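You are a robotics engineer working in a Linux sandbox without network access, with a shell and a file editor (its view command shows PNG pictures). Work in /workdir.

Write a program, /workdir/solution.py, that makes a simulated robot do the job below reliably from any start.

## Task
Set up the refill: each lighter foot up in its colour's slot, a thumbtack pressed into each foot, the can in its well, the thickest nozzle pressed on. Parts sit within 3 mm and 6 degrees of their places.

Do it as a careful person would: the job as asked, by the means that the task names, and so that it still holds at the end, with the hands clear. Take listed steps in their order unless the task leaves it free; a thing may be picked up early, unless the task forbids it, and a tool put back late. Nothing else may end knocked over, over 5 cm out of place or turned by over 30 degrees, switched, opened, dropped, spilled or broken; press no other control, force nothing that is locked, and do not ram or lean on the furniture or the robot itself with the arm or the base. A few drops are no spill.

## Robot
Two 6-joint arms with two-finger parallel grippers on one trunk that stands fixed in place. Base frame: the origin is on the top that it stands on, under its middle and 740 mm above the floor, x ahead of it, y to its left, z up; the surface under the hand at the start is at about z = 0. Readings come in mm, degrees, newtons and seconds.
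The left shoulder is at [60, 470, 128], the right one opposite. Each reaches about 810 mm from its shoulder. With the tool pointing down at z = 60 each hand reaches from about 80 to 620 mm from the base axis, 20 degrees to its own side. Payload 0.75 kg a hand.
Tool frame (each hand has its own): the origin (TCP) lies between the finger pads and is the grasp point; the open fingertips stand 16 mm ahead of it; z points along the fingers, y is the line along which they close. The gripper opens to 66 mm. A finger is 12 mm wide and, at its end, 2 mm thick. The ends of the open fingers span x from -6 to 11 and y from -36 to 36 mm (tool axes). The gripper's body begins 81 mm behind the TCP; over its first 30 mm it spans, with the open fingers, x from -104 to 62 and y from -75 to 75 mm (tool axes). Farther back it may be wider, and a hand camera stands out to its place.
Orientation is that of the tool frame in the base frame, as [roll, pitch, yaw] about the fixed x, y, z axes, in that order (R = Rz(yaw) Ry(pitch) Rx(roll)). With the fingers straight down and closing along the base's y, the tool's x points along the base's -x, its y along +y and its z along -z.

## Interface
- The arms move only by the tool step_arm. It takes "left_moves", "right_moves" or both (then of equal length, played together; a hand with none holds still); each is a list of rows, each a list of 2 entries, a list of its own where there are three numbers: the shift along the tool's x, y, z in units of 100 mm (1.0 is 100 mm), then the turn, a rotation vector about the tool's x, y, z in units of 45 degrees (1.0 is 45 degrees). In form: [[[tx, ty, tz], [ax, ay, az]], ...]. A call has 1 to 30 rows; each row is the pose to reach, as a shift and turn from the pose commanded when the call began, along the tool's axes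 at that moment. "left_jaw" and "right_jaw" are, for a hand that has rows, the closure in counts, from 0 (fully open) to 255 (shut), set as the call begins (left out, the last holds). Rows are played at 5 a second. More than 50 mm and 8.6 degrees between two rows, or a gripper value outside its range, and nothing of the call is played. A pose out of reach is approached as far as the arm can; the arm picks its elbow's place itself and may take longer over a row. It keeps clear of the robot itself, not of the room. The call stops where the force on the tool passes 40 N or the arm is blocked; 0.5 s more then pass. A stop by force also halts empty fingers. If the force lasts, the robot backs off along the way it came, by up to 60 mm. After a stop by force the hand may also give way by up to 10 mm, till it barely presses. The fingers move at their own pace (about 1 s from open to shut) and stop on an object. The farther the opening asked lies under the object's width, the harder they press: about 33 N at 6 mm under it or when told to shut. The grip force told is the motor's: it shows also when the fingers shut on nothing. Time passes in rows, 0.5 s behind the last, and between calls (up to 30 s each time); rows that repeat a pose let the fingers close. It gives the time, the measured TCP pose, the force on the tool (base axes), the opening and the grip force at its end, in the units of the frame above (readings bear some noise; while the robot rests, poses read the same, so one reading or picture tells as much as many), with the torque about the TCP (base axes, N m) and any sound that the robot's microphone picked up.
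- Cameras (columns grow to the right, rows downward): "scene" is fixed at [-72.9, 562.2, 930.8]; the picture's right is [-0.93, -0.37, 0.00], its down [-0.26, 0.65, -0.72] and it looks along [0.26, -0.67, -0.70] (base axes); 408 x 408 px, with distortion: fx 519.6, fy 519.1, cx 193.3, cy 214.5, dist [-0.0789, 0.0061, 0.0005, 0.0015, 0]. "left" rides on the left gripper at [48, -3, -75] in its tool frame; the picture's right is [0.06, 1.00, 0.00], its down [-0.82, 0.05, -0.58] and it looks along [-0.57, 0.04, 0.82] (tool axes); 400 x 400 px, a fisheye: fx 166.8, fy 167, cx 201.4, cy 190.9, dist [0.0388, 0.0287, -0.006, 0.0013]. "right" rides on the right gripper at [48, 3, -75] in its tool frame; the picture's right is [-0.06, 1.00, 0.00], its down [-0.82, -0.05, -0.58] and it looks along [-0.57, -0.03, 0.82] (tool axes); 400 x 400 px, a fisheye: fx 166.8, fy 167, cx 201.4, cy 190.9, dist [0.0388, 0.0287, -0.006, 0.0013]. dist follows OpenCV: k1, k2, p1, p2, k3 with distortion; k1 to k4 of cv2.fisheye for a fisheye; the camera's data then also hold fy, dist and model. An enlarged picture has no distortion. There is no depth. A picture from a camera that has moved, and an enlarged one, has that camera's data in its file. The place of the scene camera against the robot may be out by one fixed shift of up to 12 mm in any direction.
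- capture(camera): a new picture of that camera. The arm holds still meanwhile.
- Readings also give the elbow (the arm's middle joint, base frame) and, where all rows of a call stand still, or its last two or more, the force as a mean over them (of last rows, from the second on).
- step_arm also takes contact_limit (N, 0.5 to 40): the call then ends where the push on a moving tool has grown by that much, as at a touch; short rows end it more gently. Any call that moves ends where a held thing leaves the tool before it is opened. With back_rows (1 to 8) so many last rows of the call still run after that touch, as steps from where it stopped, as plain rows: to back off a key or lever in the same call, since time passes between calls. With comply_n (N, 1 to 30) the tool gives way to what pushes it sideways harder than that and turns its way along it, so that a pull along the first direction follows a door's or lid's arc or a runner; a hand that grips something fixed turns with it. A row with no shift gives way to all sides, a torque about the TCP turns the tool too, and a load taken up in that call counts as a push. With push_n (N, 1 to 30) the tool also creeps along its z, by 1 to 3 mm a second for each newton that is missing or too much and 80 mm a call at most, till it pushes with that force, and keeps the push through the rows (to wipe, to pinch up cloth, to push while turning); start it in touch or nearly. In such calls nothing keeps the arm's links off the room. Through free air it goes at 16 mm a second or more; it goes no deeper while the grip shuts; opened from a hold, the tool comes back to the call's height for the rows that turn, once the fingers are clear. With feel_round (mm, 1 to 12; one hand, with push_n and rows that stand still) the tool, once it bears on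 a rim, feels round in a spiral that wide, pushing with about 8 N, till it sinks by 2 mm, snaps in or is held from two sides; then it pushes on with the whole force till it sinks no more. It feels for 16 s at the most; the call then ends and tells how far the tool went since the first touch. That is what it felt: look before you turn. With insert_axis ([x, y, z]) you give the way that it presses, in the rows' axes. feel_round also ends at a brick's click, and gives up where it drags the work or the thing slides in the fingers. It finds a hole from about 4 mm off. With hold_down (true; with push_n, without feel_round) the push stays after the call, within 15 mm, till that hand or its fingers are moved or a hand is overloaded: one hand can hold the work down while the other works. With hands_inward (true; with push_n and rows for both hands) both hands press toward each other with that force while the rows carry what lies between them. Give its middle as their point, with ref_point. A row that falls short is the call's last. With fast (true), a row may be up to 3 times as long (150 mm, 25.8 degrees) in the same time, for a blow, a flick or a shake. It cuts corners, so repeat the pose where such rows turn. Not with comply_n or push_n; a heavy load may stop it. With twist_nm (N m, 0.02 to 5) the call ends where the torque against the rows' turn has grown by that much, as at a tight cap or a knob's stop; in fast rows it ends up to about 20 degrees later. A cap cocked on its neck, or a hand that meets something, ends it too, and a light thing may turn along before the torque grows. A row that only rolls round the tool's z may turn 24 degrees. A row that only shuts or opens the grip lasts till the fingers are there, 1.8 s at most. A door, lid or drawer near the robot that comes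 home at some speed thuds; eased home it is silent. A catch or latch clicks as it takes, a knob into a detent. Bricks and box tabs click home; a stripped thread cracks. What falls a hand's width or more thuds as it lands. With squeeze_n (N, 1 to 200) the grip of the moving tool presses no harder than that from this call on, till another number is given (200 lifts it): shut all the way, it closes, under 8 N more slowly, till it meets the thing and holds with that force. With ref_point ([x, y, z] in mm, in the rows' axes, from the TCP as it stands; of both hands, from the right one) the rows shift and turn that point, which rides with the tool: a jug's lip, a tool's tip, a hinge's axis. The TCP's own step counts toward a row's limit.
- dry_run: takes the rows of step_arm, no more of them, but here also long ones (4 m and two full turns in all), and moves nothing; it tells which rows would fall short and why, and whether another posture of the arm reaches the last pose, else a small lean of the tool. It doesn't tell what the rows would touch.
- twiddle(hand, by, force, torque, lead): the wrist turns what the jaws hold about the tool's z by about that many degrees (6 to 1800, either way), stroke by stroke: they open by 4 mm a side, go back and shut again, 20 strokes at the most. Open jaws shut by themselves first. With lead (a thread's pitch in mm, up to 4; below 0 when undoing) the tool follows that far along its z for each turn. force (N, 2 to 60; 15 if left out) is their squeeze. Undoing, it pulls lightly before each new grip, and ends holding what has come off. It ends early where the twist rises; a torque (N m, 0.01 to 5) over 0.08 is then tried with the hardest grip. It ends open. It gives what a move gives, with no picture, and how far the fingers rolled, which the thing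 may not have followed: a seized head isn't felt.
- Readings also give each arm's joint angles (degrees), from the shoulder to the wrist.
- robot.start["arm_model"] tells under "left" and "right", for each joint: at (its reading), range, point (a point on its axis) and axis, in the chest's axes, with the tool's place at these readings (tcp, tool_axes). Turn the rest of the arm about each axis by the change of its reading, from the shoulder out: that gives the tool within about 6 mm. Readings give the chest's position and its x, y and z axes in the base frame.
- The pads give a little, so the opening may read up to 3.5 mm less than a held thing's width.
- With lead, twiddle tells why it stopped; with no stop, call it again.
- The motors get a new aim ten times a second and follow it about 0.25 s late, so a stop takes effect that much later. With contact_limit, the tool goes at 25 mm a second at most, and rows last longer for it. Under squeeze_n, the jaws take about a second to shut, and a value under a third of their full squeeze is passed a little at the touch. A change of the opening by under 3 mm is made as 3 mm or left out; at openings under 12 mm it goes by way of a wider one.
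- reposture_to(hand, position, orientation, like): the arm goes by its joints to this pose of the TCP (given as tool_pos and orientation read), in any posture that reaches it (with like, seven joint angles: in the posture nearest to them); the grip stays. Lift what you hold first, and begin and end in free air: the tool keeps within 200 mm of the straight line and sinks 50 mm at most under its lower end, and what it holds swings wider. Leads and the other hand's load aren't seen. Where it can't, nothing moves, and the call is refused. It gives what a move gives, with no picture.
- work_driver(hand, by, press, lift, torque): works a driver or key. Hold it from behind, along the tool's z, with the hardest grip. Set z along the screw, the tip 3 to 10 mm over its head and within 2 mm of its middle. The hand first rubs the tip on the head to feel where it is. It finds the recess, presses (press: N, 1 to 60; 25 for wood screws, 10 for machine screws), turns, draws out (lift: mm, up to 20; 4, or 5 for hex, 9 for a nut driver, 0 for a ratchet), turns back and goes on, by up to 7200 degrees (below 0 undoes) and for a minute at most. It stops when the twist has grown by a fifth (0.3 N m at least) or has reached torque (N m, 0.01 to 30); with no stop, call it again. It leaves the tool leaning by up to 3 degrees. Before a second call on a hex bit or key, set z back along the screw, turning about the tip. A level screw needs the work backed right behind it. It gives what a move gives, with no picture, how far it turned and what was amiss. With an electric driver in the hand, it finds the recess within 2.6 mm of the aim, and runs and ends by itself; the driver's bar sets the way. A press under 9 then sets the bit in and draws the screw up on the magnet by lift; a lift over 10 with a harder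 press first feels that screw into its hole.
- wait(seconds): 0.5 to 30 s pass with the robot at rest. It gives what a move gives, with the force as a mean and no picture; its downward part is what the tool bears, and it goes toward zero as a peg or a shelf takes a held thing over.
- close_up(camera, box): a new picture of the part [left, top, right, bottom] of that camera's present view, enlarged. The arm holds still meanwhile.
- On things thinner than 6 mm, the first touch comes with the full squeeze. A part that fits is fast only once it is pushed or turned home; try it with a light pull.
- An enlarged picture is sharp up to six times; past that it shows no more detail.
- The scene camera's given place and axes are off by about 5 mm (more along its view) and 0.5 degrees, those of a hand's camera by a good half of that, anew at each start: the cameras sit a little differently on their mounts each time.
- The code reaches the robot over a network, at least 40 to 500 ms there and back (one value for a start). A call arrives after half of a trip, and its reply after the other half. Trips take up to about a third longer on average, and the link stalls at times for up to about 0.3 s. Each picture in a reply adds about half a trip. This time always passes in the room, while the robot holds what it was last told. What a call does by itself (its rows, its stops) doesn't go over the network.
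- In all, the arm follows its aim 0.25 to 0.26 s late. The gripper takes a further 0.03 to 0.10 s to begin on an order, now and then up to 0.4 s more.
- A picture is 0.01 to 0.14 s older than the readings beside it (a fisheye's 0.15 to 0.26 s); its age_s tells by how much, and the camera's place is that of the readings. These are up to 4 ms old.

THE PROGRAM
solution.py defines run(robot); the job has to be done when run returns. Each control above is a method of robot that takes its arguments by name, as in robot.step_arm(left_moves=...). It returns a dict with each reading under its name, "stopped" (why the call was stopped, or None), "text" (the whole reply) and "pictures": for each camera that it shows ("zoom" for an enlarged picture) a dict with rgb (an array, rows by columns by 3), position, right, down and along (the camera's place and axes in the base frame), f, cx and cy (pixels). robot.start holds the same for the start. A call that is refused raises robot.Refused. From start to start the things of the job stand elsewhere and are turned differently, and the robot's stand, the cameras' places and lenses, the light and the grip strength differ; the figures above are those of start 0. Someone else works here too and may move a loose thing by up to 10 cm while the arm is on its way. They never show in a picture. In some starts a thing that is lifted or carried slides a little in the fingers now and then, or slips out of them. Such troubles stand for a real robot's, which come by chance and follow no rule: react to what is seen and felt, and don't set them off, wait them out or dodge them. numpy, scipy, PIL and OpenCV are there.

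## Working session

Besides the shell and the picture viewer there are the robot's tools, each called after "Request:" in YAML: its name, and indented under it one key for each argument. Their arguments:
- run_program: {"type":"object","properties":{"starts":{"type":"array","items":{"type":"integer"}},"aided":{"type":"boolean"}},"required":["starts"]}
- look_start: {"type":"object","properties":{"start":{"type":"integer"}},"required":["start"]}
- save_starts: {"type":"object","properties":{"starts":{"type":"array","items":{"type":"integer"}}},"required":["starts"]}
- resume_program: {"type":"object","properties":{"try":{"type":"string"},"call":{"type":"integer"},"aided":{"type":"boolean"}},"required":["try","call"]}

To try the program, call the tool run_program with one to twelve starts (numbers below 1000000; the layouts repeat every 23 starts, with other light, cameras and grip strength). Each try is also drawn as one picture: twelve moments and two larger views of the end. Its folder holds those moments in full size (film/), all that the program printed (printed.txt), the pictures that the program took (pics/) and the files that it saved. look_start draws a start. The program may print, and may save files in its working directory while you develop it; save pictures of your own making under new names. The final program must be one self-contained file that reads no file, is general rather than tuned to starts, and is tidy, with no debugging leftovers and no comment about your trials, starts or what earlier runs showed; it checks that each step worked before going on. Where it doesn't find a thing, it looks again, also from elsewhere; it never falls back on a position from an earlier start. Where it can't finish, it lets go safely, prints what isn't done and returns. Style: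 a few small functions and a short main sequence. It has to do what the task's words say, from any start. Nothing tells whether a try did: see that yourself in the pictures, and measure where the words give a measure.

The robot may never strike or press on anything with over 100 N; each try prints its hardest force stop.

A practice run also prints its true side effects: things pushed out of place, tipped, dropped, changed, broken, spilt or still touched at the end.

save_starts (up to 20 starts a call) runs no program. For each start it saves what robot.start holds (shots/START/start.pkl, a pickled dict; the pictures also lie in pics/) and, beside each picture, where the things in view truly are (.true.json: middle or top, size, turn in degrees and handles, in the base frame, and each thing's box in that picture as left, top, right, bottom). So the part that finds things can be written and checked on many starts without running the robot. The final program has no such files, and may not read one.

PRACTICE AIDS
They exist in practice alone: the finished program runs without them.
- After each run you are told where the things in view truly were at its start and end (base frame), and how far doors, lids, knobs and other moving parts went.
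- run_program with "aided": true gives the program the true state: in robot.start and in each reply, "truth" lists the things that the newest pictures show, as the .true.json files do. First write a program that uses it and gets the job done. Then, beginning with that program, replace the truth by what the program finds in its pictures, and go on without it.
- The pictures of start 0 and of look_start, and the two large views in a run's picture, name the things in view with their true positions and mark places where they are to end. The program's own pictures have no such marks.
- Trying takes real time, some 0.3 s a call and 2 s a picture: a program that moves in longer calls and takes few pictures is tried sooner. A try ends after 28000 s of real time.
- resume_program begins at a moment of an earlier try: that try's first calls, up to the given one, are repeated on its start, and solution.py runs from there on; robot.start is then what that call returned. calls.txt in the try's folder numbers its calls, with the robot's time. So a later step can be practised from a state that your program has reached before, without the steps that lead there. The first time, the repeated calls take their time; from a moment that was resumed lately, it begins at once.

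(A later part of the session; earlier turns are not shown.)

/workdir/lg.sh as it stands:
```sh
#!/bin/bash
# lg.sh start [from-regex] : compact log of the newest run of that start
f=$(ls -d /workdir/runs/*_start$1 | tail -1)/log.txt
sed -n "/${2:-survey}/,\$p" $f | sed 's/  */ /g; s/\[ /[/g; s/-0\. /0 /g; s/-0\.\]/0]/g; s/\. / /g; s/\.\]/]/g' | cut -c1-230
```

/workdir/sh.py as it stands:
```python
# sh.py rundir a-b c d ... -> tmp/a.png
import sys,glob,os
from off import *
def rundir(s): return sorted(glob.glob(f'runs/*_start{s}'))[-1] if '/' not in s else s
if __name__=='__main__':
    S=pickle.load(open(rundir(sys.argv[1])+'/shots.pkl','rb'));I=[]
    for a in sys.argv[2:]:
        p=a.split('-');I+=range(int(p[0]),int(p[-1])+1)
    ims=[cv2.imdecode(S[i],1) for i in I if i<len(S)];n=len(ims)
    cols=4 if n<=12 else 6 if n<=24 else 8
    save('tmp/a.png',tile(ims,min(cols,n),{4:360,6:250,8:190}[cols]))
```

View /workdir/tmp/a.png

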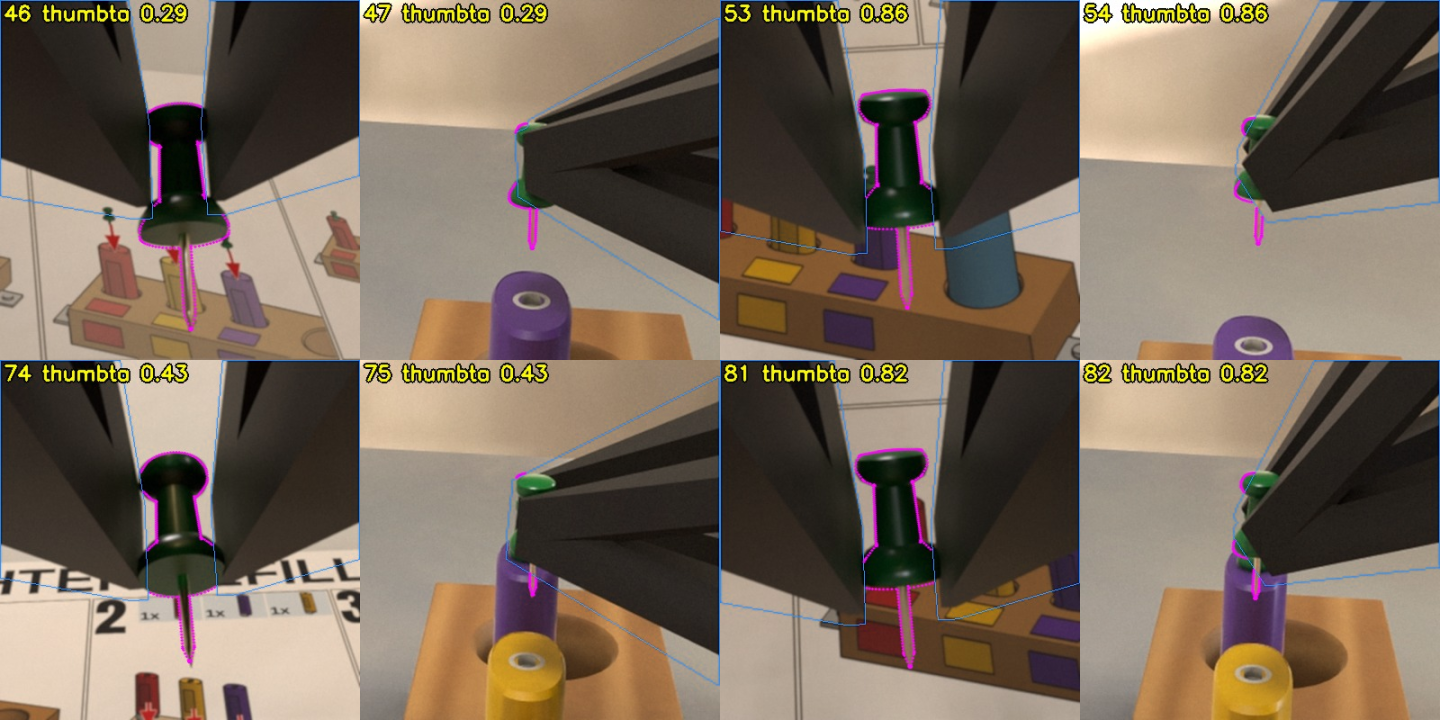

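```bash
cd /workdir && ./lg.sh 5 'install' | grep -v 'close_in\|PRINT' | cut -c1-150 | sed -n '1,75p'
```

```text
 78 #55 install purple lighter
 84 #57 clear_away blue can
 88 #61 spot@1 ['[-82 -123.6 19.6] down-166 0.67']
 88 #61 survey 0 0 0 0
 166 #115 spot@2 ['[-81.6 -114.7 19.6] down173 0.69']
 166 #115 = None 
 purple lighter: [-29.5 -292.3 6.9] down113 | [-26 -24.8 42.9] down91
 yellow lighter: [-184.2 -173.3 6.9] down88
 red lighter: [12.8 -201.6 6.9] down65
 green thumbtack on the purple lighter: [-160.2 177.1 4.5] down48 | [-17.9 188.5 4.5] down-19 | [-132.9 -307.1 4.5] down-51
 green thumbtack on the yellow lighter: [-17.9 188.5 4.5] down-19 | [-132.9 -307.1 4.5] down-51
 green thumbtack on the red lighter: [-132.9 -307.1 4.5] down-51
 blue can: [-81.6 -114.7 19.6] down173
 black nozzle on the blue can: [-5.6 -95.6 9.8] down-164 | [-143.3 -13.3 0 ] tilt[0 0] yaw0 | [-92.3 -117.7 3.8] down145
 174 #119 spot@3 ['[-82.3 -123.4 19.6] down-167 0.67']
 174 #119 survey -50 60 0 15
 255 #177 spot@4 ['[-81.1 -122.7 19.6] down-170 0.69']
 255 #177 = None 
 purple lighter: [-31 -291.1 6.9] down113
 yellow lighter: [-182 -171.6 6.9] down88 | [-26.7 -17.7 42.9] down88 | [-28.7 55.9 6.9] down-51
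 red lighter: [13.1 -202.2 6.9] down65
 green thumbtack on the purple lighter: [-132.5 -307.9 4.5] down-49 | [-31.8 190.7 4.5] down164 | [-161.7 175.4 4.5] down49
 green thumbtack on the yellow lighter: [-31.8 190.7 4.5] down164 | [-161.7 175.4 4.5] down49
 green thumbtack on the red lighter: [-161.7 175.4 4.5] down49 | [-17.1 186.5 4.5] down-21
 blue can: [-81.1 -122.7 19.6] down-170
 black nozzle on the blue can: [-139.9 -15.9 3.8] down-104 | [-99.9 -123.3 3.8] down-4 | [-93.7 -117.4 3.8] down-90
 266 #181 spot@5 ['[-63.5 -134 19.6] down-94 0.78']
 272 #183 !! the blue can can't be gripped
 275 #185 clear_away blue can
 280 #189 spot@6 ['[-61.6 -119.8 0 ] tilt[0 0] yaw0 0.86']
 285 #193 refit@7 can [-63.5 -116.1 0 ] tilt[0 0] yaw0 0.91 moved [-2 3.7 0 0 0 0.4]
 288 #196 pick blue can <right open54>
 292 #200 refit@8 can [-63.5 -115.7 0 ] tilt[0 0] yaw1 1.05 moved [0 0.4 0 0 0 0.5]
 306 #208 = None [-60 -116 113] head0 lean0 roll180 w37.6
 306 #208 spare_place blue can <right open54>
 306 #210 = [-260 40 0] tilt[0 0] yaw1 
 322 #222 push 6.9:3(-0.2,0.8) 4.8:3(0.2,-0.3) 3.4:2(0.3,-0.7) 1.7:2 0.2:2 -0.3:2 -2.0:2 -3.3:8 lat [0.8 0.4] F [-0.5 -0.9 8.1] w 37.6
 335 #230 spot@9 ['[-29.6 -291.2 6.9] down113 0.99']
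 335 #231 pick purple lighter <right open40>
 342 #235 refit@10 lighter [-28.4 -290.7 6.9] down113 0.98 moved [1.2 0.6 0 0 0 0.2]
 342 #235 spot@11 ['[-28.4 -290.6 6.9] down113 0.98']
 356 #243 = None [-32 -283 14] head113 lean40 roll180 w23.8
 356 #243 insert purple lighter
 381 #255 refit@12 lighter [4.4 -9 138.3] tilt[-1.2 -0.1] yaw0 0.92 moved [-2.2 0.3 1.3 -0.7 -0.2 0 ]
 391 #260 refit@14 lighter [5.4 -9.7 119.8] tilt[-0.4 0.1] yaw0 0.86 moved [-0.5 0.3 -0.1 0.2 -0.5 0 ]
 404 #273 push 28.8:3(-0.3,0.3) 24.5:3(0.0,0.6) 20.0:4(-0.3,0.6) 15.1:4 11.3:4 8.5:3 6.7:4 5.5:3 4.5:4 2.8:3 1.5:4 1.4:7 1.2:10 lat [0.9 1 ] F [-5.6 -
 407 #275 inspect purple lighter
 420 #285 refit@16 lighter [6.4 -8.3 88.6] tilt[0.1 0 ] yaw2 0.93 moved [0.4 1.7 0.4 0 0.1 2 ]
 420 #285 = True 
 420 #285 settle purple lighter
 468 #302 push 1.2:6(-0.4,0.2) 1.2:7(-0.3,0.4) lat [-0.3 0.4] F [-1.1 -1.3 7.4] w 13.7
 471 #304 inspect purple lighter
 493 #315 refit@18 lighter [6.4 -8.3 88.4] tilt[0.4 -0.1] yaw1 0.92 moved [0 -0.1 -0.2 0 0.2 -0.9]
 493 #315 = True 
 493 #315 install yellow lighter
 513 #325 spot@20 ['[-182.8 -173.8 6.9] down88 0.99']
 513 #326 refused right [-182 -153 11] head-92 lean10 roll180
 513 #327 refused right [-182 -153 11] head-92 lean10 roll180
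 513 #328 clear_away yellow lighter False
 518 #331 refused right [-182 -153 11] head-92 lean10 roll180
 518 #332 refused right [-182 -153 11] head-92 lean10 roll180
 518 #333 pick yellow lighter <right open40>
 526 #337 refit@21 lighter [-183.3 -173.9 6.9] down88 0.98 moved [-0.5 -0.2 0 0 0 0.4]
 526 #337 spot@22 ['[-183.3 -173.9 6.9] down88 0.98']
 541 #345 = None [-183 -151 15] head-92 lean30 roll180 w24.0
 541 #345 spare_place yellow lighter <right open40>
 541 #347 refused right [-272 -80 8] head-0 lean40 roll180
 541 #349 refused right [-232 -80 8] head-0 lean40 roll180
 541 #351 refused right [-292 -80 8] head-0 lean40 roll180
 541 #353 refused right [-102 -198 8] head-45 lean40 roll180
 541 #355 = [-80 -280.5 6.9] down90 
 552 #364 push 7.5:3(0.5,-1.0) 5.6:3(0.5,-0.4) 4.5:3(0.5,-0.6) 3.1:4 2.7:10 lat [0.8 -0.6] F [-2.8 0.3 10.2] w 24.0
 562 #372 spot@23 ['[-81.7 -280.2 6.9] down90 0.99']
 562 #373 pick yellow lighter <right open40>
 575 #378 refit@24 lighter [-77.8 -280.4 6.9] down90 0.97 moved [3.9 -0.2 0 0 0 0 ]
```

```bash
cd /workdir && ./lg.sh 5 'install' > tmp/l5.txt; grep -n '!!\|\*\*\|= False' tmp/l5.txt | cut -c1-140 | head -60; grep 'refit.* lighter' tmp/l5.txt | cut -c1-110 | sed -n '7,30p'
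```

```text
28: 272 #183 !! the blue can can't be gripped
90: 626 #405 ** right stopped in row 5 (right hand): it sank and bears again, or is held from two sides; None [-0.5 41.2 78.7] [-0.1 -1.4 0.
100: 705 #445 = False 
106: 764 #472 = False 
112: 817 #497 = False 
116: 826 #507 = False 
122: 904 #539 = False 
128: 967 #567 = False 
134:1020 #592 = False 
138:1029 #602 = False 
144:1096 #630 = False 
150:1149 #656 = False 
156:1213 #684 = False 
160:1222 #694 = False 
166:1280 #721 = False 
172:1338 #748 = False 
178:1397 #775 = False 
182:1406 #785 = False 
188:1464 #812 = False 
194:1537 #842 = False 
200:1595 #869 = False 
204:1604 #879 = False 
210:1658 #905 = False 
216:1730 #935 = False 
222:1798 #964 = False 
272:2159 #1165 = False 
275:2206 #1187 ** right snap [10.3 -8.6 107.4] [2 1.6 14 ]
288:2285 #1228 !! the right arm can't reach [-90 -60 220]
313:2489 #1342 ** right snap [9.9 90.9 105.3] [2.2 2.1 15.6]
323:2540 #1372 !! the blue can isn't as it was
329:2556 #1384 !! the blue can isn't as it was
335:2577 #1398 !! the blue can isn't as it was
341:2593 #1410 !! the blue can isn't as it was
347:2609 #1422 !! the blue can isn't as it was
353:2624 #1434 !! the blue can isn't as it was
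371:2688 #1482 = False 
377:2751 #1510 = False 
383:2805 #1536 = False 
389:2881 #1567 = False 
393:2890 #1577 = False 
399:2958 #1606 = False 
405:3016 #1632 = False 
411:3079 #1659 = False 
415:3088 #1669 = False 
421:3147 #1696 = False 
427:3206 #1723 = False 
433:3264 #1750 = False 
437:3273 #1760 = False 
443:3350 #1791 = False 
449:3423 #1821 = False 
455:3495 #1851 = False 
459:3504 #1861 = False 
487:3781 #1993 ** right snap [10.2 40.6 107.2] [0.6 -0.4 13.6]
489:3782 #1994 ** right stopped in row 1 (right hand): the force on the tool passed its limit at 40 N (the readings are from after the stop)
498:3833 #2024 !! the blue can isn't as it was
504:3848 #2036 !! the blue can isn't as it was
510:3869 #2050 !! the blue can isn't as it was
517:3897 #2064 !! the blue can isn't as it was
549:4144 #2194 ** right stopped in row 1 (right hand): the force on the tool passed its limit at 82 N (the readings are from after the stop)
605:4718 #2454 !! the black nozzle on the blue can doesn't go in
 575 #378 refit@24 lighter [-77.8 -280.4 6.9] down90 0.97 moved [3.9 -0.2 0 0 0 0 ]
 615 #398 refit@26 lighter [7.2 40.5 132.7] tilt[-0.5 0.1] yaw0 0.91 moved [-0.9 0.5 0.1 -0.4 0.4 0 ]
 620 #402 refit@28 lighter [5.8 39.5 120.2] tilt[-0.1 0.1] yaw-0 0.90 moved [-0.1 -0.2 0 -0.2 -0.2 0 ]
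 642 #417 refit@30 lighter [5.9 41.7 88 ] tilt[0 0] yaw4 0.92 moved [-0.1 1.7 0.4 0 0 3.5]
 705 #445 refit@32 lighter [6 42.2 88.7] tilt[0 -0.1] yaw7 0.93 moved [0 0.5 0.7 0.1 0 3.8]
 764 #472 refit@34 lighter [5.9 42.3 88.6] tilt[0 -0.1] yaw7 0.92 moved [0 0.1 -0.1 0 0 0 ]
 817 #497 refit@36 lighter [5.9 42.2 88.8] tilt[0 -0.1] yaw7 0.93 moved [-0.1 -0.1 0.1 0 0 0 ]
 826 #507 refit@38 lighter [5.8 42.3 88.5] tilt[-0.1 -0.2] yaw8 0.93 moved [0 0.1 -0.3 0 -0.1 0.4]
 904 #539 refit@40 lighter [6.3 42.1 88.6] tilt[-0.1 -0.2] yaw8 0.93 moved [0.4 -0.2 0.1 0 0 0.2]
 967 #567 refit@42 lighter [6.3 42.3 88.3] tilt[-0.1 -0.3] yaw7 0.93 moved [0.1 0.2 -0.2 0 0 -1.1]
1020 #592 refit@44 lighter [6.5 42.4 89.1] tilt[-0.1 -0.3] yaw8 0.92 moved [0.1 0.1 0.8 0 0 0.8]
1029 #602 refit@46 lighter [6.4 42.6 88.5] tilt[-0.1 -0.4] yaw8 0.93 moved [0 0.2 -0.7 0 0 0.2]
1096 #630 refit@48 lighter [5.9 42.4 88.7] tilt[-0.1 -0.4] yaw7 0.93 moved [-0.5 -0.2 0.2 0 0 -1.2]
1149 #656 refit@50 lighter [5.9 42.5 88.7] tilt[-0.1 -0.4] yaw7 0.92 moved [0 0 0 0 0 0]
1213 #684 refit@52 lighter [5.8 42.5 88.8] tilt[-0.1 -0.5] yaw6 0.93 moved [-0.1 0.1 0.1 0 0 -0.2]
1222 #694 refit@54 lighter [5.6 42.3 88.3] tilt[-0.2 -0.5] yaw7 0.92 moved [-0.2 -0.3 -0.5 0 -0.1 0.4]
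1280 #721 refit@56 lighter [6 42.5 88.7] tilt[-0.2 -0.6] yaw7 0.93 moved [0.4 0.3 0.4 0 0 -0.3]
1338 #748 refit@58 lighter [6.1 42.7 88.6] tilt[-0.2 -0.6] yaw7 0.93 moved [0.1 0.2 -0.1 0 0 0.3]
1397 #775 refit@60 lighter [6.1 42.4 88.7] tilt[-0.1 -0.7] yaw7 0.92 moved [0 -0.3 0.1 0 0 0.2]
1406 #785 refit@62 lighter [5.8 42.5 88.2] tilt[-0.2 -0.7] yaw7 0.92 moved [-0.3 0.1 -0.4 0 -0.1 0 ]
1464 #812 refit@64 lighter [6 42.3 88.6] tilt[-0.3 -0.7] yaw7 0.92 moved [0.2 -0.1 0.4 0 0 -0.5]
1537 #842 refit@66 lighter [6.3 42.5 88.5] tilt[-0.2 -0.8] yaw7 0.93 moved [0.2 0.2 -0.2 0 0.1 0.2]
1595 #869 refit@68 lighter [6.1 42.2 88.9] tilt[-0.2 -0.8] yaw7 0.92 moved [-0.2 -0.3 0.5 0 0 0.1]
1604 #879 refit@70 lighter [6.1 42.5 88.7] tilt[-0.2 -0.9] yaw7 0.93 moved [0 0.3 -0.2 0 0 0.3]
```

```bash
cd /workdir && rm -f tmp/a.png; python sh.py 5 18 19 30 31 32 33 60 61; sed -n '84,100p;276,290p;318,330p;540,552p' tmp/l5.txt | cut -c1-190; tail -5 runs/035_start5/printed.txt; ls runs/035_start5/film
```

```text
 589 #386 = None [-78 -272 14] head90 lean40 roll180 w23.8
 589 #386 insert yellow lighter
 615 #398 refit@26 lighter [7.2 40.5 132.7] tilt[-0.5 0.1] yaw0 0.91 moved [-0.9 0.5 0.1 -0.4 0.4 0 ]
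 620 #400 close_in 2 [0.4 0.1 -0.2] [-0.1 -0.1 0 ]
 620 #402 refit@28 lighter [5.8 39.5 120.2] tilt[-0.1 0.1] yaw-0 0.90 moved [-0.1 -0.2 0 -0.2 -0.2 0 ]
 623 #404 push 29.6:3(0.6,0.1) 28.7:10(2.0,1.5) lat [2 1.5] F [-3.3 -1.1 9.7] w 23.8
 626 #405 ** right stopped in row 5 (right hand): it sank and bears again, or is held from two sides; None [-0.5 41.2 78.7] [-0.1 -1.4 0.6]
 626 #405 feel [2 1.3 0.6 0.5 -2.1 0.2] [-0.1 -1.4 0.6]
 629 #407 inspect yellow lighter
 642 #417 refit@30 lighter [5.9 41.7 88 ] tilt[0 0] yaw4 0.92 moved [-0.1 1.7 0.4 0 0 3.5]
 642 #417 = True 
 642 #417 settle yellow lighter
 677 #429 close_in 4 [-0.2 -0.1 -1.3] [-0.1 0.1 0.1]
 680 #432 push 2.2:5(0.2,-0.0) 2.1:9(0.7,0.5) lat [0.7 0.5] F [-0.8 -0.7 9.4] w 13.7
 683 #434 inspect yellow lighter
 705 #445 refit@32 lighter [6 42.2 88.7] tilt[0 -0.1] yaw7 0.93 moved [0 0.5 0.7 0.1 0 3.8]
 705 #445 = False 
2206 #1187 push 3.6:6(0.2,-0.1) 3.7:10(0.9,0.1) 3.8:14(1.2,1.0) 3.7:15 3.4:17 1.8:13 0.9:14 -0.7:14 lat [0.7 0.4] F [2 1.6 14 ] w 6.0
2209 #1189 inspect tack purple lighter
2228 #1200 refit@103 thumbta [6.2 -9.3 88.2] tilt[2 0.9] yaw-0 0.85 moved [0 0.1 -3.8 -3.1 3.1 0 ]
2228 #1200 = True 
2228 #1200 install tack red lighter
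2244 #1209 spot@105 ['[-159.6 178.7 4.5] down48 0.92']
2255 #1214 pick tack red lighter <right open24>
2271 #1220 refit@106 thumbta [-161 175.6 4.5] down48 0.88 moved [-1.5 -3.1 0 0 0 0.1]
2271 #1220 spot@107 ['[-161 175.6 4.5] down48 0.88']
2281 #1225 close_in 2 [0.4 0.2 -0.2] [-0.2 -0.2 0 ]
2285 #1228 = None [-168 168 17] head-132 leannan roll180 w5.8
2285 #1228 insert tack red lighter
2285 #1228 !! the right arm can't reach [-90 -60 220]
2285 #1228 PRINT At the green thumbtack on the red lighter: the right arm can't reach [-90 -60 220].
2287 #1229 spare_place tack red lighter <right open24>
2510 #1355 install blue can
2534 #1367 spot@123 ['[-279.6 43.3 19.6] down174 0.69']
2534 #1368 pick blue can <right open54>
2540 #1372 refit@124 can [-290.9 41.2 19.6] down-171 0.44 moved [-11.3 -2.1 0 0 0 15.2]
2540 #1372 spot@125 ['[-243.4 32 19.6] down-26 0.68']
2540 #1372 !! the blue can isn't as it was
2540 #1372 PRINT At the blue can: the blue can isn't as it was.
2550 #1379 spot@126 ['[-278.4 34.1 19.6] down-166 0.68']
2550 #1380 pick blue can <right open54>
2556 #1384 refit@127 can [-289.6 30.2 19.6] down-152 0.45 moved [-11.2 -3.8 0 0 0 14.2]
2556 #1384 spot@128 ['[-266.4 41.7 0 ] tilt[0 0] yaw0 0.69']
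2556 #1384 !! the blue can isn't as it was
2556 #1384 PRINT At the blue can: the blue can isn't as it was.
4087 #2160 inspect blue can
4107 #2172 refit@225 can [1.3 -73.5 7.2] tilt[-0.4 -0.1] yaw3 0.90 moved [0.8 0.3 -0.4 -0.1 -0.2 1.7]
4107 #2172 = True 
4107 #2172 install black nozzle
4127 #2182 spot@227 ['[-141.4 -12.8 0 ] tilt[0 0] yaw0 0.82']
4127 #2183 pick black nozzle <right open23>
4132 #2187 refit@228 nozzle [-141.2 -13.2 0 ] tilt[0 0] yaw-1 0.85 moved [0.1 -0.4 0 0 0 -1.3]
4132 #2187 spot@229 ['[-141.4 -13.2 0 ] tilt[0 0] yaw0 0.85']
4142 #2192 close_in 2 [-0.7 -0.3 0.1] [0 -0.1 0.2]
4144 #2194 ** right stopped in row 1 (right hand): the force on the tool passed its limit at 82 N (the readings are from after the stop); None [-136.4 -13.3 21.9] [2.6 2.1 2.3]
4146 #2195 = None [-138 -13 23] head-1 lean0 roll0 w3.9
4146 #2195 insert black nozzle
4165 #2206 refit@230 can [2.5 -73.4 7.9] tilt[-0.7 0.1] yaw5 0.80 moved [1.2 0.1 0.7 -0.1 -0.3 1.8]
solution.py:1372: RuntimeWarning: invalid value encountered in arccos
  def tl(T): return '%s head%.0f lean%.0f roll%s'%(T[:3,3].round(),bearing(T[:3,2]-1e-3*T[:3,0]),np.degrees(np.arccos(-T[2,2])),'0' if T[2,0]<0 else '180')
00_0s.png
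01_102s.png
02_271s.png
03_524s.png
04_890s.png
05_1369s.png
06_2077s.png
07_2688s.png
08_3308s.png
09_3864s.png
10_4751s.png
11_5555s.png
```

View /workdir/tmp/a.png

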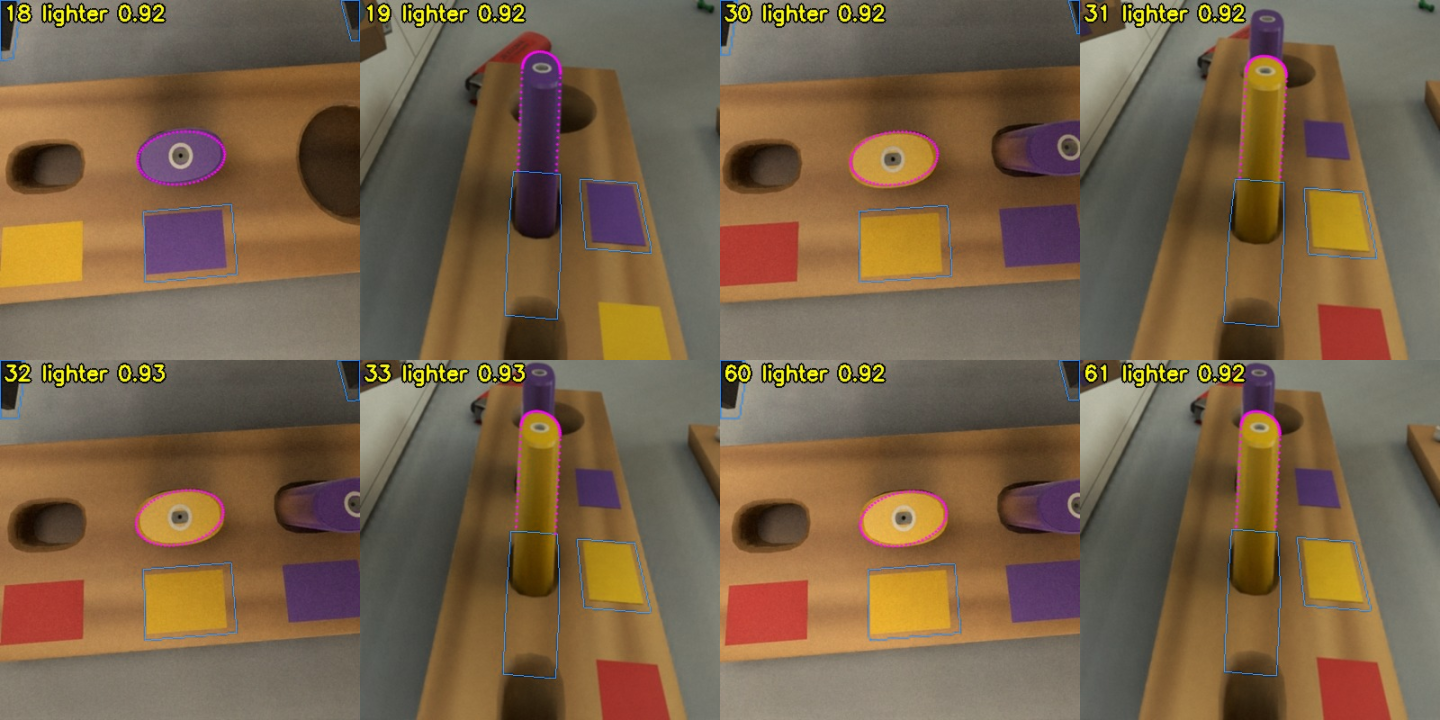

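```bash
cd /workdir && grep -n '^ *219[0-6]\b\|^ *199[2-5]\b' runs/035_start5/calls.txt | cut -c1-420; rm -f tmp/a.png; python sh.py 5 227 228 232 233; sed -n '484,490p' tmp/l5.txt | cut -c1-250
```

```text
1992:1992 3780.0 s step_arm
1993:1993 3781.0 s step_arm
1994:1994 3781.9 s step_arm
1995:1995 3783.3 s step_arm
2190:2190 4136.8 s step_arm
2191:2191 4137.9 s step_arm
2192:2192 4142.5 s step_arm
2193:2193 4143.4 s step_arm
2194:2194 4144.5 s step_arm
2195:2195 4146.1 s step_arm
2196:2196 4148.4 s step_arm
3725 #1969 = True 
3725 #1969 settle tack yellow lighter
3772 #1984 close_in 7 [0.2 0.2 -1.1] [-0.2 0.1 -0.1]
3781 #1993 ** right snap [10.2 40.6 107.2] [0.6 -0.4 13.6]
3781 #1993 push 2.2:10(0.6,-0.5) 1.9:11(0.9,0.6) 2.1:14(0.8,1.4) 2.0:15 2.0:15 1.7:17 -0.2:14 -0.9:14 lat [0.4 -0.9] F [0.6 -0.4 13.6] w 5.8
3782 #1994 ** right stopped in row 1 (right hand): the force on the tool passed its limit at 40 N (the readings are from after the stop); None [9.9 39.8 104.5] [2.1 2.1 1 ]
3783 #1995 inspect tack yellow lighter
```

View /workdir/tmp/a.png

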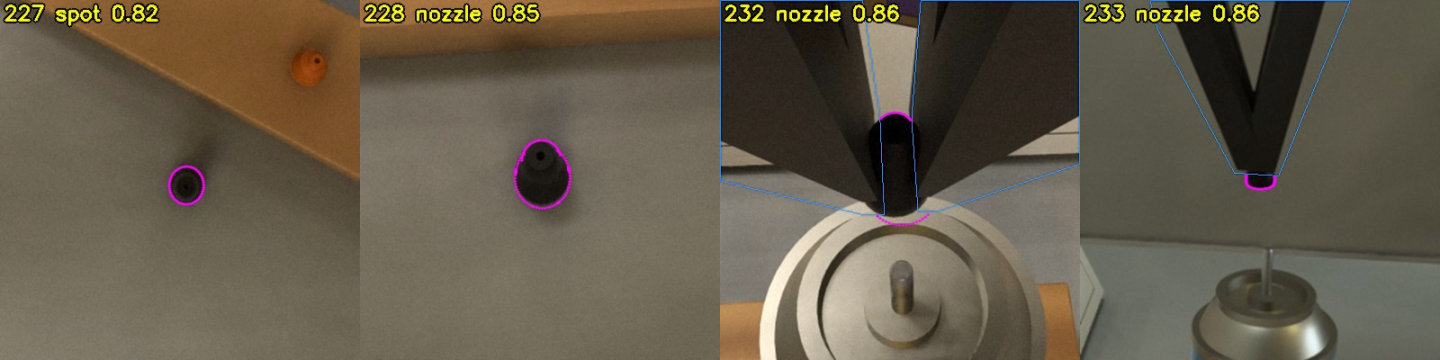

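```bash
cd /workdir && ./lg.sh 4 'install' > tmp/l4.txt; grep -n '!!\|\*\*' tmp/l4.txt | cut -c1-130 | awk 'NR<45'; grep 'refit.* can' tmp/l4.txt | cut -c1-110 | head -24
```

```text
27: 323 #189 !! the blue can can't be gripped
66: 630 #376 !! the blue can is nowhere to be seen
109: 992 #580 !! the blue can isn't as it was
147:1294 #767 !! the blue can is nowhere to be seen
192:1652 #977 !! the blue can isn't as it was
216:1812 #1072 !! the right arm can't reach [37 87 165]
219:1814 #1074 !! the right arm can't reach [37 87 165]
222:1816 #1076 !! the right arm can't reach [37 87 165]
225:1819 #1078 !! the right arm can't reach [37 87 165]
228:1821 #1080 !! the right arm can't reach [37 87 165]
235:1854 #1097 !! the blue can isn't as it was
241:1872 #1109 !! the blue can isn't as it was
247:1895 #1123 !! the blue can isn't as it was
253:1913 #1135 !! the blue can isn't as it was
259:1931 #1147 !! the blue can isn't as it was
276:2066 #1224 !! the blue can isn't as it was
336:2482 #1453 !! the right arm can't reach [37 87 165]
339:2484 #1455 !! the right arm can't reach [37 87 165]
342:2486 #1457 !! the right arm can't reach [37 87 165]
345:2488 #1459 !! the right arm can't reach [37 87 165]
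348:2491 #1461 !! the right arm can't reach [37 87 165]
351:2493 #1463 !! the right arm can't reach [37 87 165]
373:2678 #1550 !! the green thumbtack on the purple lighter doesn't sit well in the hand
387:2824 #1619 !! the green thumbtack on the purple lighter doesn't sit well in the hand
391:2848 #1629 ** right stopped in row 7 (right hand): the held thing left the tool; thud [-83.3 92.3 132.8] [0.2 1.6 1.1]
435:3248 #1838 ** right snap [10.9 -9 106.1] [0.3 0.8 17 ]
460:3451 #1936 !! the green thumbtack on the yellow lighter doesn't sit well in the hand
476:3610 #2005 !! the green thumbtack on the yellow lighter doesn't sit well in the hand
492:3775 #2080 !! the green thumbtack on the yellow lighter doesn't sit well in the hand
515:4038 #2204 ** right snap [8.7 40.4 105.1] [1.4 2.9 13.6]
529:4153 #2259 !! the blue can doesn't sit well in the hand
542:4263 #2314 !! the blue can doesn't sit well in the hand
555:4374 #2369 !! the blue can doesn't sit well in the hand
559:4404 #2381 ** right stopped in row 7 (right hand): the held thing left the tool; thud [-279 -31.1 54.1] [0.6 -2.4 4.3]
571:4485 #2421 !! the blue can doesn't sit well in the hand
584:4585 #2473 !! the blue can doesn't sit well in the hand
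 992 #580 refit@17 can [-87.1 125.4 19.6] down-124 0.00 moved [0 0 0 0 0 0]
1652 #977 refit@32 can [-86.7 125.9 19.6] down-124 0.00 moved [0 0 0 0 0 0]
1677 #991 refit@35 can [-78.3 142.4 0 ] tilt[0 0] yaw2 0.98 moved [-3.2 0.6 0 0 0 2.1]
1690 #998 refit@36 can [-77.6 142 0 ] tilt[0 0] yaw4 0.93 moved [0.7 -0.4 0 0 0 1.8]
1854 #1097 refit@45 can [-295.6 -17.5 19.6] down-169 0.46 moved [-14.1 -0.2 0 0 0 16.2]
1872 #1109 refit@48 can [-343.4 -47.6 19.6] down-158 0.79 moved [-62.8 -22.4 0 0 0 8.1]
1895 #1123 refit@51 can [-344.9 -8.9 19.6] down177 0.77 moved [-64 5.2 0 0 0 10.9]
1913 #1135 refit@54 can [-312.6 -43.7 19.6] down-150 0.51 moved [-32.4 -17.7 0 0 0 13.8]
1931 #1147 refit@57 can [-311.1 -87.3 19.6] down-125 0.76 moved [-36.7 -52.7 0 0 0 7.1]
2066 #1224 refit@62 can [-280.4 -25.2 19.6] down-166 0.00 moved [0 0 0 0 0 0]
4102 #2236 refit@170 can [-165.1 45.3 19.6] down2 0.96 moved [-10.5 -1.5 0 0 0 -0.6]
4153 #2259 refit@172 can [7.7 -68.4 52.3] tilt[-0.3 0.2] yaw-0 0.35 moved [3.9 3.8 -0.7 -0.6 0.2 0 ]
4222 #2294 refit@175 can [-273.5 -52 19.6] down-134 0.95 moved [5.4 6.5 0 0 0 -0.1]
4263 #2314 refit@177 can [-3.3 -67.9 52.1] tilt[-0.3 -2.6] yaw-0 0.51 moved [-4.1 8.7 -1 2 0.1 0 ]
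4326 #2348 refit@180 can [-306.2 -72.7 19.6] down179 0.96 moved [10.8 1.8 0 0 0 -0.5]
4374 #2369 refit@182 can [-6.7 -68 48.3] tilt[0.5 -0.8] yaw0 0.40 moved [-7.1 7.8 -0.4 1.1 0.5 0 ]
4430 #2395 refit@185 can [-305.3 -47.8 19.6] down-136 0.96 moved [2 2.5 0 0 0 0.3]
4469 #2415 refit@187 can [-1.5 -72.2 53.5] tilt[-1 -1.4] yaw-0 0.57 moved [-1.9 4.2 -1.1 1 -0.8 0 ]
4485 #2421 refit@189 can [0.9 -84.1 39.2] tilt[-1 1.8] yaw-0 0.52 moved [1 -9 0.1 -2 -0.8 0 ]
4547 #2454 refit@192 can [-288.1 -58.7 19.6] down180 0.96 moved [11.1 1.2 0 0 0 -0.3]
4585 #2473 refit@194 can [-3.4 -84.4 48.9] tilt[-2.1 2.1] yaw0 0.32 moved [-3.7 -8.2 0.4 -1.8 -1.9 0 ]
```

```bash
cd /workdir && rm -f tmp/a.png; python sh.py 4 170 172 173 177 178 187 188 189 190 192 194 195; sed -n '516,530p' tmp/l4.txt | cut -c1-150; grep -n 'refit.*thumbta' tmp/l4.txt | cut -c1-120 | awk '$0 ~ /tilt/' | head -24
```

```text
4038 #2204 push 1.0:5(-0.3,-0.0) 1.0:9(-0.0,0.3) 1.0:10(0.6,0.4) 1.1:14 1.0:14 1.0:14 1.0:15 0.8:17 0.6:17 -2.5:14 lat [-0.6 -0.7] F [1.4 2.9 13.6] w 
4041 #2206 inspect tack yellow lighter
4062 #2218 refit@167 thumbta [6.3 41 87.6] tilt[-1.2 -0.4] yaw0 0.90 moved [0.3 -0.1 -3.8 -0.1 2 0 ]
4062 #2218 = True 
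4062 #2218 install blue can
4083 #2228 spot@169 ['[-154.6 46.8 19.6] down3 0.89']
4083 #2229 pick blue can <right open54>
4102 #2236 refit@170 can [-165.1 45.3 19.6] down2 0.96 moved [-10.5 -1.5 0 0 0 -0.6]
4102 #2236 spot@171 ['[-281.7 40.7 19.6] down-178 0.96']
4113 #2241 close_in 2 [0.7 0 1.5] [0 -0.4 0 ]
4117 #2244 = None [-268 41 17] head-178 lean0 roll180 w34.6
4117 #2244 insert blue can
4153 #2259 refit@172 can [7.7 -68.4 52.3] tilt[-0.3 0.2] yaw-0 0.35 moved [3.9 3.8 -0.7 -0.6 0.2 0 ]
4153 #2259 !! the blue can doesn't sit well in the hand
4153 #2259 PRINT At the blue can: the blue can doesn't sit well in the hand.
372:2678 #1550 refit@97 thumbta [8.1 -10.5 114.9] tilt[1.8 -4.4] yaw-0 0.51 moved [0.1 0.2 -0.4 4 2.1 0 ]
386:2824 #1619 refit@104 thumbta [9.7 -10.5 113.9] tilt[1.6 -1.8] yaw0 0.53 moved [1 0 -0.8 1.1 1.8 0 ]
420:3109 #1771 refit@116 thumbta [8.7 -6.4 108.7] tilt[-14.2 -1.3] yaw-0 0.88 moved [-1.1 0.3 -3.2 0.7 -14.1 0 ]
422:3131 #1778 refit@118 thumbta [7.6 -8.9 101.1] tilt[-1.1 0 ] yaw-0 0.89 moved [0.5 0.1 0.3 -0.1 -1 0 ]
424:3150 #1784 refit@120 thumbta [6.6 -9.5 100.1] tilt[3.3 0.2] yaw-0 0.89 moved [-0.4 0 0.3 -0.3 3.5 0 ]
426:3161 #1789 refit@122 thumbta [8.5 -9.8 99.9] tilt[-4.6 0.9] yaw-0 0.89 moved [1.7 -0.5 -0.6 -1 -4.6 0 ]
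431:3206 #1816 refit@124 thumbta [6.5 -9.4 91.8] tilt[0.3 -2.3] yaw-0 0.93 moved [-0.5 -0.8 -0.1 2.3 0.3 0 ]
438:3270 #1851 refit@126 thumbta [6.6 -9 87.7] tilt[-0.4 -1 ] yaw-0 0.94 moved [0.1 0.4 -4.1 -1.3 -0.8 0 ]
459:3451 #1936 refit@136 thumbta [8.5 38.9 118.4] tilt[1.9 -1.8] yaw-0 0.52 moved [1.8 0.3 -0.5 0.4 2.4 0 ]
473:3595 #2000 refit@143 thumbta [9.1 38.7 107.4] tilt[1.3 -1.8] yaw-0 0.60 moved [0.8 0.4 -0.6 2.1 1.3 0 ]
475:3610 #2005 refit@145 thumbta [6.1 40.6 100.7] tilt[-0.3 0 ] yaw-0 0.46 moved [-0.2 -0.2 0 -0.1 -0.4 0 ]
489:3759 #2074 refit@152 thumbta [9.4 38.5 117.3] tilt[1.8 -2.9] yaw-0 0.68 moved [1.6 0.3 -0.9 1.8 2.1 0 ]
491:3775 #2080 refit@154 thumbta [5.9 40.4 98.9] tilt[-2 -0.1] yaw-0 0.37 moved [-0.1 0 -0.7 -0.2 -2.1 0 ]
505:3923 #2146 refit@161 thumbta [12.1 38.7 107.9] tilt[-4.9 3 ] yaw-0 0.61 moved [4.9 -0.4 -1.5 -3.1 -4.9 -0.1]
507:3963 #2157 refit@163 thumbta [5 40.2 100.2] tilt[-2.8 -0.6] yaw-0 0.81 moved [-0.5 0 0.6 0.6 -3.2 0 ]
511:3993 #2182 refit@165 thumbta [5.9 41.1 91.4] tilt[-3.2 -0.4] yaw-0 0.86 moved [-0.4 -0.1 -0.1 0.4 -3.2 0 ]
518:4062 #2218 refit@167 thumbta [6.3 41 87.6] tilt[-1.2 -0.4] yaw0 0.90 moved [0.3 -0.1 -3.8 -0.1 2 0 ]
597:4680 #2527 refit@200 thumbta [6.8 -9.2 87.6] tilt[-0.6 -1 ] yaw-0 0.94 moved [0.2 -0.1 -0.2 -0.1 -0.1 0 ]
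600:4688 #2535 refit@202 thumbta [6.3 40.8 87.5] tilt[-2.5 0.3] yaw0 0.87 moved [0.1 -0.2 -0.1 -0.6 -1.3 0 ]
```

View /workdir/tmp/a.png

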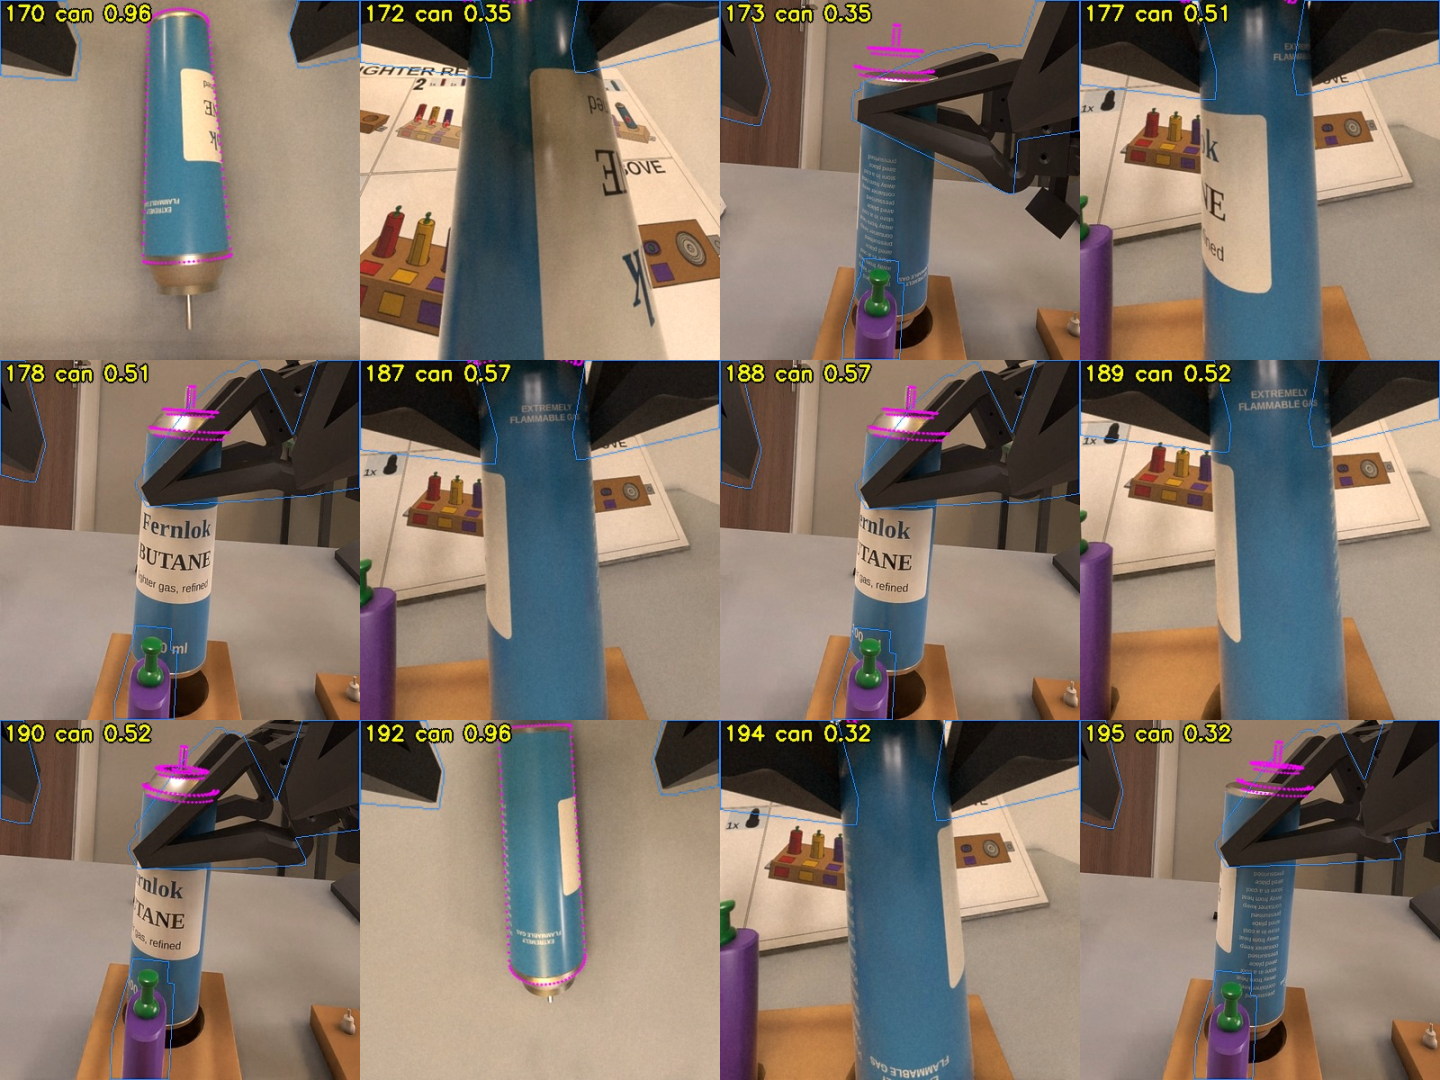

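```bash
cd /workdir && sed -n '552,640p' tmp/l5.txt | grep 'refit\|push\|!!\|\*\*' | cut -c1-125 | head -48; rm -f tmp/a.png; python sh.py 5 230 231 234 235 236 237 242 243
```

```text
4165 #2206 refit@230 can [2.5 -73.4 7.9] tilt[-0.7 0.1] yaw5 0.80 moved [1.2 0.1 0.7 -0.1 -0.3 1.8]
4165 #2208 refit@232 nozzle [2.9 -73.6 164.2] tilt[2.7 2.8] yaw-0 0.86 moved [-0.2 -0.4 0.8 -3.2 3.2 0 ]
4190 #2216 refit@234 nozzle [0.4 -73.4 150.4] tilt[1.2 2 ] yaw0 0.83 moved [-0.3 -0.3 0.2 -2.1 1.2 0 ]
4193 #2219 push 7.4:2(0.0,1.0) 5.8:8(-0.1,0.9) 6.0:12(0.8,0.8) lat [0.8 0.8] F [1.1 1.5 11.8] w 3.9
4202 #2229 refit@236 can [2.8 -73.6 7.6] tilt[-0.7 0 ] yaw4 0.72 moved [1.5 -0.1 0.4 -0.1 -0.3 0.8]
4202 #2231 refit@238 nozzle [0.7 -74.1 162.5] tilt[1.8 3 ] yaw-0 0.82 moved [-0.2 -0.9 -0.1 -3.3 2.3 -0.1]
4213 #2236 refit@240 nozzle [1.2 -73.6 150.1] tilt[-0.9 0.8] yaw0 0.85 moved [0.1 -0.1 0 -0.7 -0.9 0 ]
4216 #2239 push 7.1:3(-1.0,0.4) 6.2:5(-0.4,0.8) 6.5:10(0.8,1.7) lat [0.8 1.7] F [1.1 1.7 10.1] w 3.9
4226 #2249 refit@242 can [2.8 -73.6 7.9] tilt[-0.7 0 ] yaw5 0.70 moved [1.5 -0.1 0.7 -0.1 -0.3 2.1]
4226 #2251 refit@244 nozzle [1.3 -74.1 161.6] tilt[-1.8 0.3] yaw-16 0.88 moved [0.7 -0.2 0 -0.2 -1.9 0 ]
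4246 #2258 refit@246 nozzle [0.9 -73.5 151.1] tilt[-1 -0.1] yaw-15 0.87 moved [-0.3 0.3 0.2 0 -0.9 0 ]
4250 #2262 push 7.2:3(-0.5,0.5) 6.4:8(0.0,0.7) 6.4:8(0.0,0.7) 6.6:12 lat [1 1.2] F [0.9 0 12.4] w 3.9
4260 #2272 refit@248 can [3 -73.9 7.8] tilt[-0.7 0 ] yaw3 0.69 moved [1.7 -0.4 0.6 -0.1 -0.3 -0.1]
4260 #2274 refit@250 nozzle [3 -73 164.7] tilt[1.1 -1 ] yaw-15 0.87 moved [0.2 -0.5 -0.4 0.2 1.6 0 ]
4293 #2284 refit@252 nozzle [1.8 -72.9 151.1] tilt[-2.6 -0.4] yaw-15 0.92 moved [0.3 0.6 0.4 0.5 -2.7 0 ]
4298 #2287 refit@254 nozzle [0.7 -74.2 150 ] tilt[3.6 0.2] yaw-15 0.86 moved [-0.4 -0.3 0.1 -0.2 3.5 0 ]
4332 #2297 refit@256 nozzle [1.2 -74 149.9] tilt[-1.1 0.9] yaw-15 0.87 moved [-0.1 0.1 0 -0.8 -1.1 0 ]
4336 #2301 push 7.8:3(-0.9,-0.1) 6.5:7(0.1,0.4) 6.6:8(0.5,0.7) 6.5:14 lat [1.5 1.6] F [0.8 1.1 14.4] w 3.9
4345 #2311 refit@258 can [2.7 -73.4 7.8] tilt[-0.6 0 ] yaw5 0.73 moved [1.4 0.1 0.6 -0.1 -0.2 1.8]
4345 #2313 refit@260 nozzle [2.2 -73.1 164.3] tilt[0.3 -0.4] yaw-15 0.88 moved [0.1 -0.1 -0.1 0 0.6 0 ]
4383 #2324 refit@262 nozzle [1.7 -73.4 150.4] tilt[-1.3 -0.9] yaw-15 0.89 moved [-0.1 0 0.3 0.8 -1.4 0 ]
4386 #2327 push 7.0:3(-0.7,-0.4) 6.4:6(-0.2,-0.0) 6.9:10(1.5,0.9) lat [1.5 0.9] F [1.3 0.6 9.7] w 3.9
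4396 #2337 refit@264 can [2.7 -73.3 7.6] tilt[-0.6 0 ] yaw5 0.76 moved [1.4 0.2 0.4 0 -0.2 1.4]
4396 #2339 refit@266 nozzle [1.8 -73.4 164.3] tilt[3.5 1.8] yaw-0 0.82 moved [-0.4 -0.2 -0.6 -2.4 3.9 0 ]
4434 #2350 refit@268 nozzle [0.9 -73.8 150.4] tilt[-1 -1.3] yaw-0 0.81 moved [0 -0.1 0 1.3 -0.9 0 ]
4471 #2360 refit@270 nozzle [1.2 -73.1 150.1] tilt[-0.5 0.3] yaw-0 0.83 moved [-0.1 0.6 0.2 0 -0.5 0 ]
4474 #2363 push 7.3:3(0.5,0.8) 6.3:8(0.2,1.3) 6.3:11(1.0,1.7) lat [1 1.7] F [2.4 1.2 11.1] w 3.9
4484 #2373 refit@272 can [2.8 -73.5 7.8] tilt[-0.7 0 ] yaw4 0.72 moved [1.5 -0.1 0.6 -0.1 -0.3 1.1]
4484 #2375 refit@274 nozzle [0.5 -74.4 160.3] tilt[-3.3 -0.4] yaw-16 0.86 moved [0.6 -0.2 0.1 0.7 -3.2 0 ]
4522 #2386 refit@276 nozzle [1.2 -72.9 152.1] tilt[1.4 -0.1] yaw-15 0.88 moved [-0.2 0.5 -0.1 0.1 1.7 0 ]
4550 #2394 refit@278 nozzle [0.9 -73.6 150.3] tilt[0.6 0.4] yaw-15 0.86 moved [0.1 -0.3 0.2 -0.5 0.2 0 ]
4554 #2397 push 8.8:3(0.9,0.5) 6.7:2(0.1,0.6) 6.2:9(0.6,0.7) lat [0.6 0.7] F [0.3 1.6 9.2] w 3.9
4563 #2407 refit@280 can [2.9 -73.6 7.5] tilt[-0.6 0 ] yaw3 0.67 moved [1.5 -0.1 0.3 -0.1 -0.2 0.1]
4563 #2409 refit@282 nozzle [-0.6 -74.4 162.2] tilt[0.4 -0.3] yaw-15 0.82 moved [-0.3 -0.1 -0.1 0.2 0.7 0 ]
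4601 #2420 refit@284 nozzle [1.2 -73.7 150.3] tilt[-7.1 -1.3] yaw-15 0.96 moved [0.5 0.4 0.3 1.2 -7 -0.1]
4639 #2431 refit@286 nozzle [0.8 -73.4 147.8] tilt[7.1 1.3] yaw-15 0.85 moved [-0.3 -0.3 -0.5 -1.3 6.7 0 ]
4677 #2442 refit@288 nozzle [1.3 -75 148.6] tilt[0.3 -0.1] yaw-15 0.85 moved [-0.2 -0.2 -0.2 0.3 0.2 0 ]
4717 #2453 push 6.6:1(-0.8,0.0) 6.5:3(0.4,0.3) 5.8:10(1.1,0.8) lat [1.1 0.8] F [0.2 0.8 9.8] w 3.9
4718 #2454 !! the black nozzle on the blue can doesn't go in
4746 #2473 push 8.3:4(1.0,0.6) 6.4:3(0.7,-0.4) 4.9:3(1.1,0.2) 2.9:3 1.9:2 0.1:4 -1.2:3 -2.4:8 lat [-0.1 -0.3] F [-0.1 -1.1 8.
4760 #2487 refit@291 nozzle [-181.2 40.1 0 ] tilt[0 0] yaw-1 0.87 moved [-0.3 0.1 0 0 0 -0.8]
4802 #2508 refit@293 can [2.8 -73.3 7.8] tilt[-0.7 0.1] yaw5 0.69 moved [1.5 0.2 0.6 -0.2 -0.3 2.1]
4802 #2510 refit@295 nozzle [2.1 -72.5 162.5] tilt[4.8 0 ] yaw-0 0.85 moved [-0.6 0.2 0 -0.6 5.1 0 ]
4841 #2521 refit@297 nozzle [1 -72.8 150.6] tilt[0.5 -1.4] yaw0 0.84 moved [-0.3 -0.1 0.2 1.3 0.6 0 ]
4843 #2523 push 7.5:4(-0.1,-0.3) 6.2:8(-0.1,-0.3) lat [-0.1 -0.3] F [0.5 1.1 8.3] w 3.9
4852 #2533 refit@299 can [1.1 -74.7 7.1] tilt[-0.2 0 ] yaw7 0.69 moved [-0.3 -1.2 -0.1 0 0.2 3.3]
4852 #2535 refit@301 nozzle [3.2 -71.8 163.7] tilt[-7.3 -0.6] yaw-0 0.96 moved [1.4 0.5 0.3 0.3 -6.9 0 ]
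4863 #2540 refit@303 nozzle [-1.1 -74.5 150.7] tilt[12.5 0.5] yaw-0 0.84 moved [-1.5 0.1 0 -0.3 12.4 -0.1]
```

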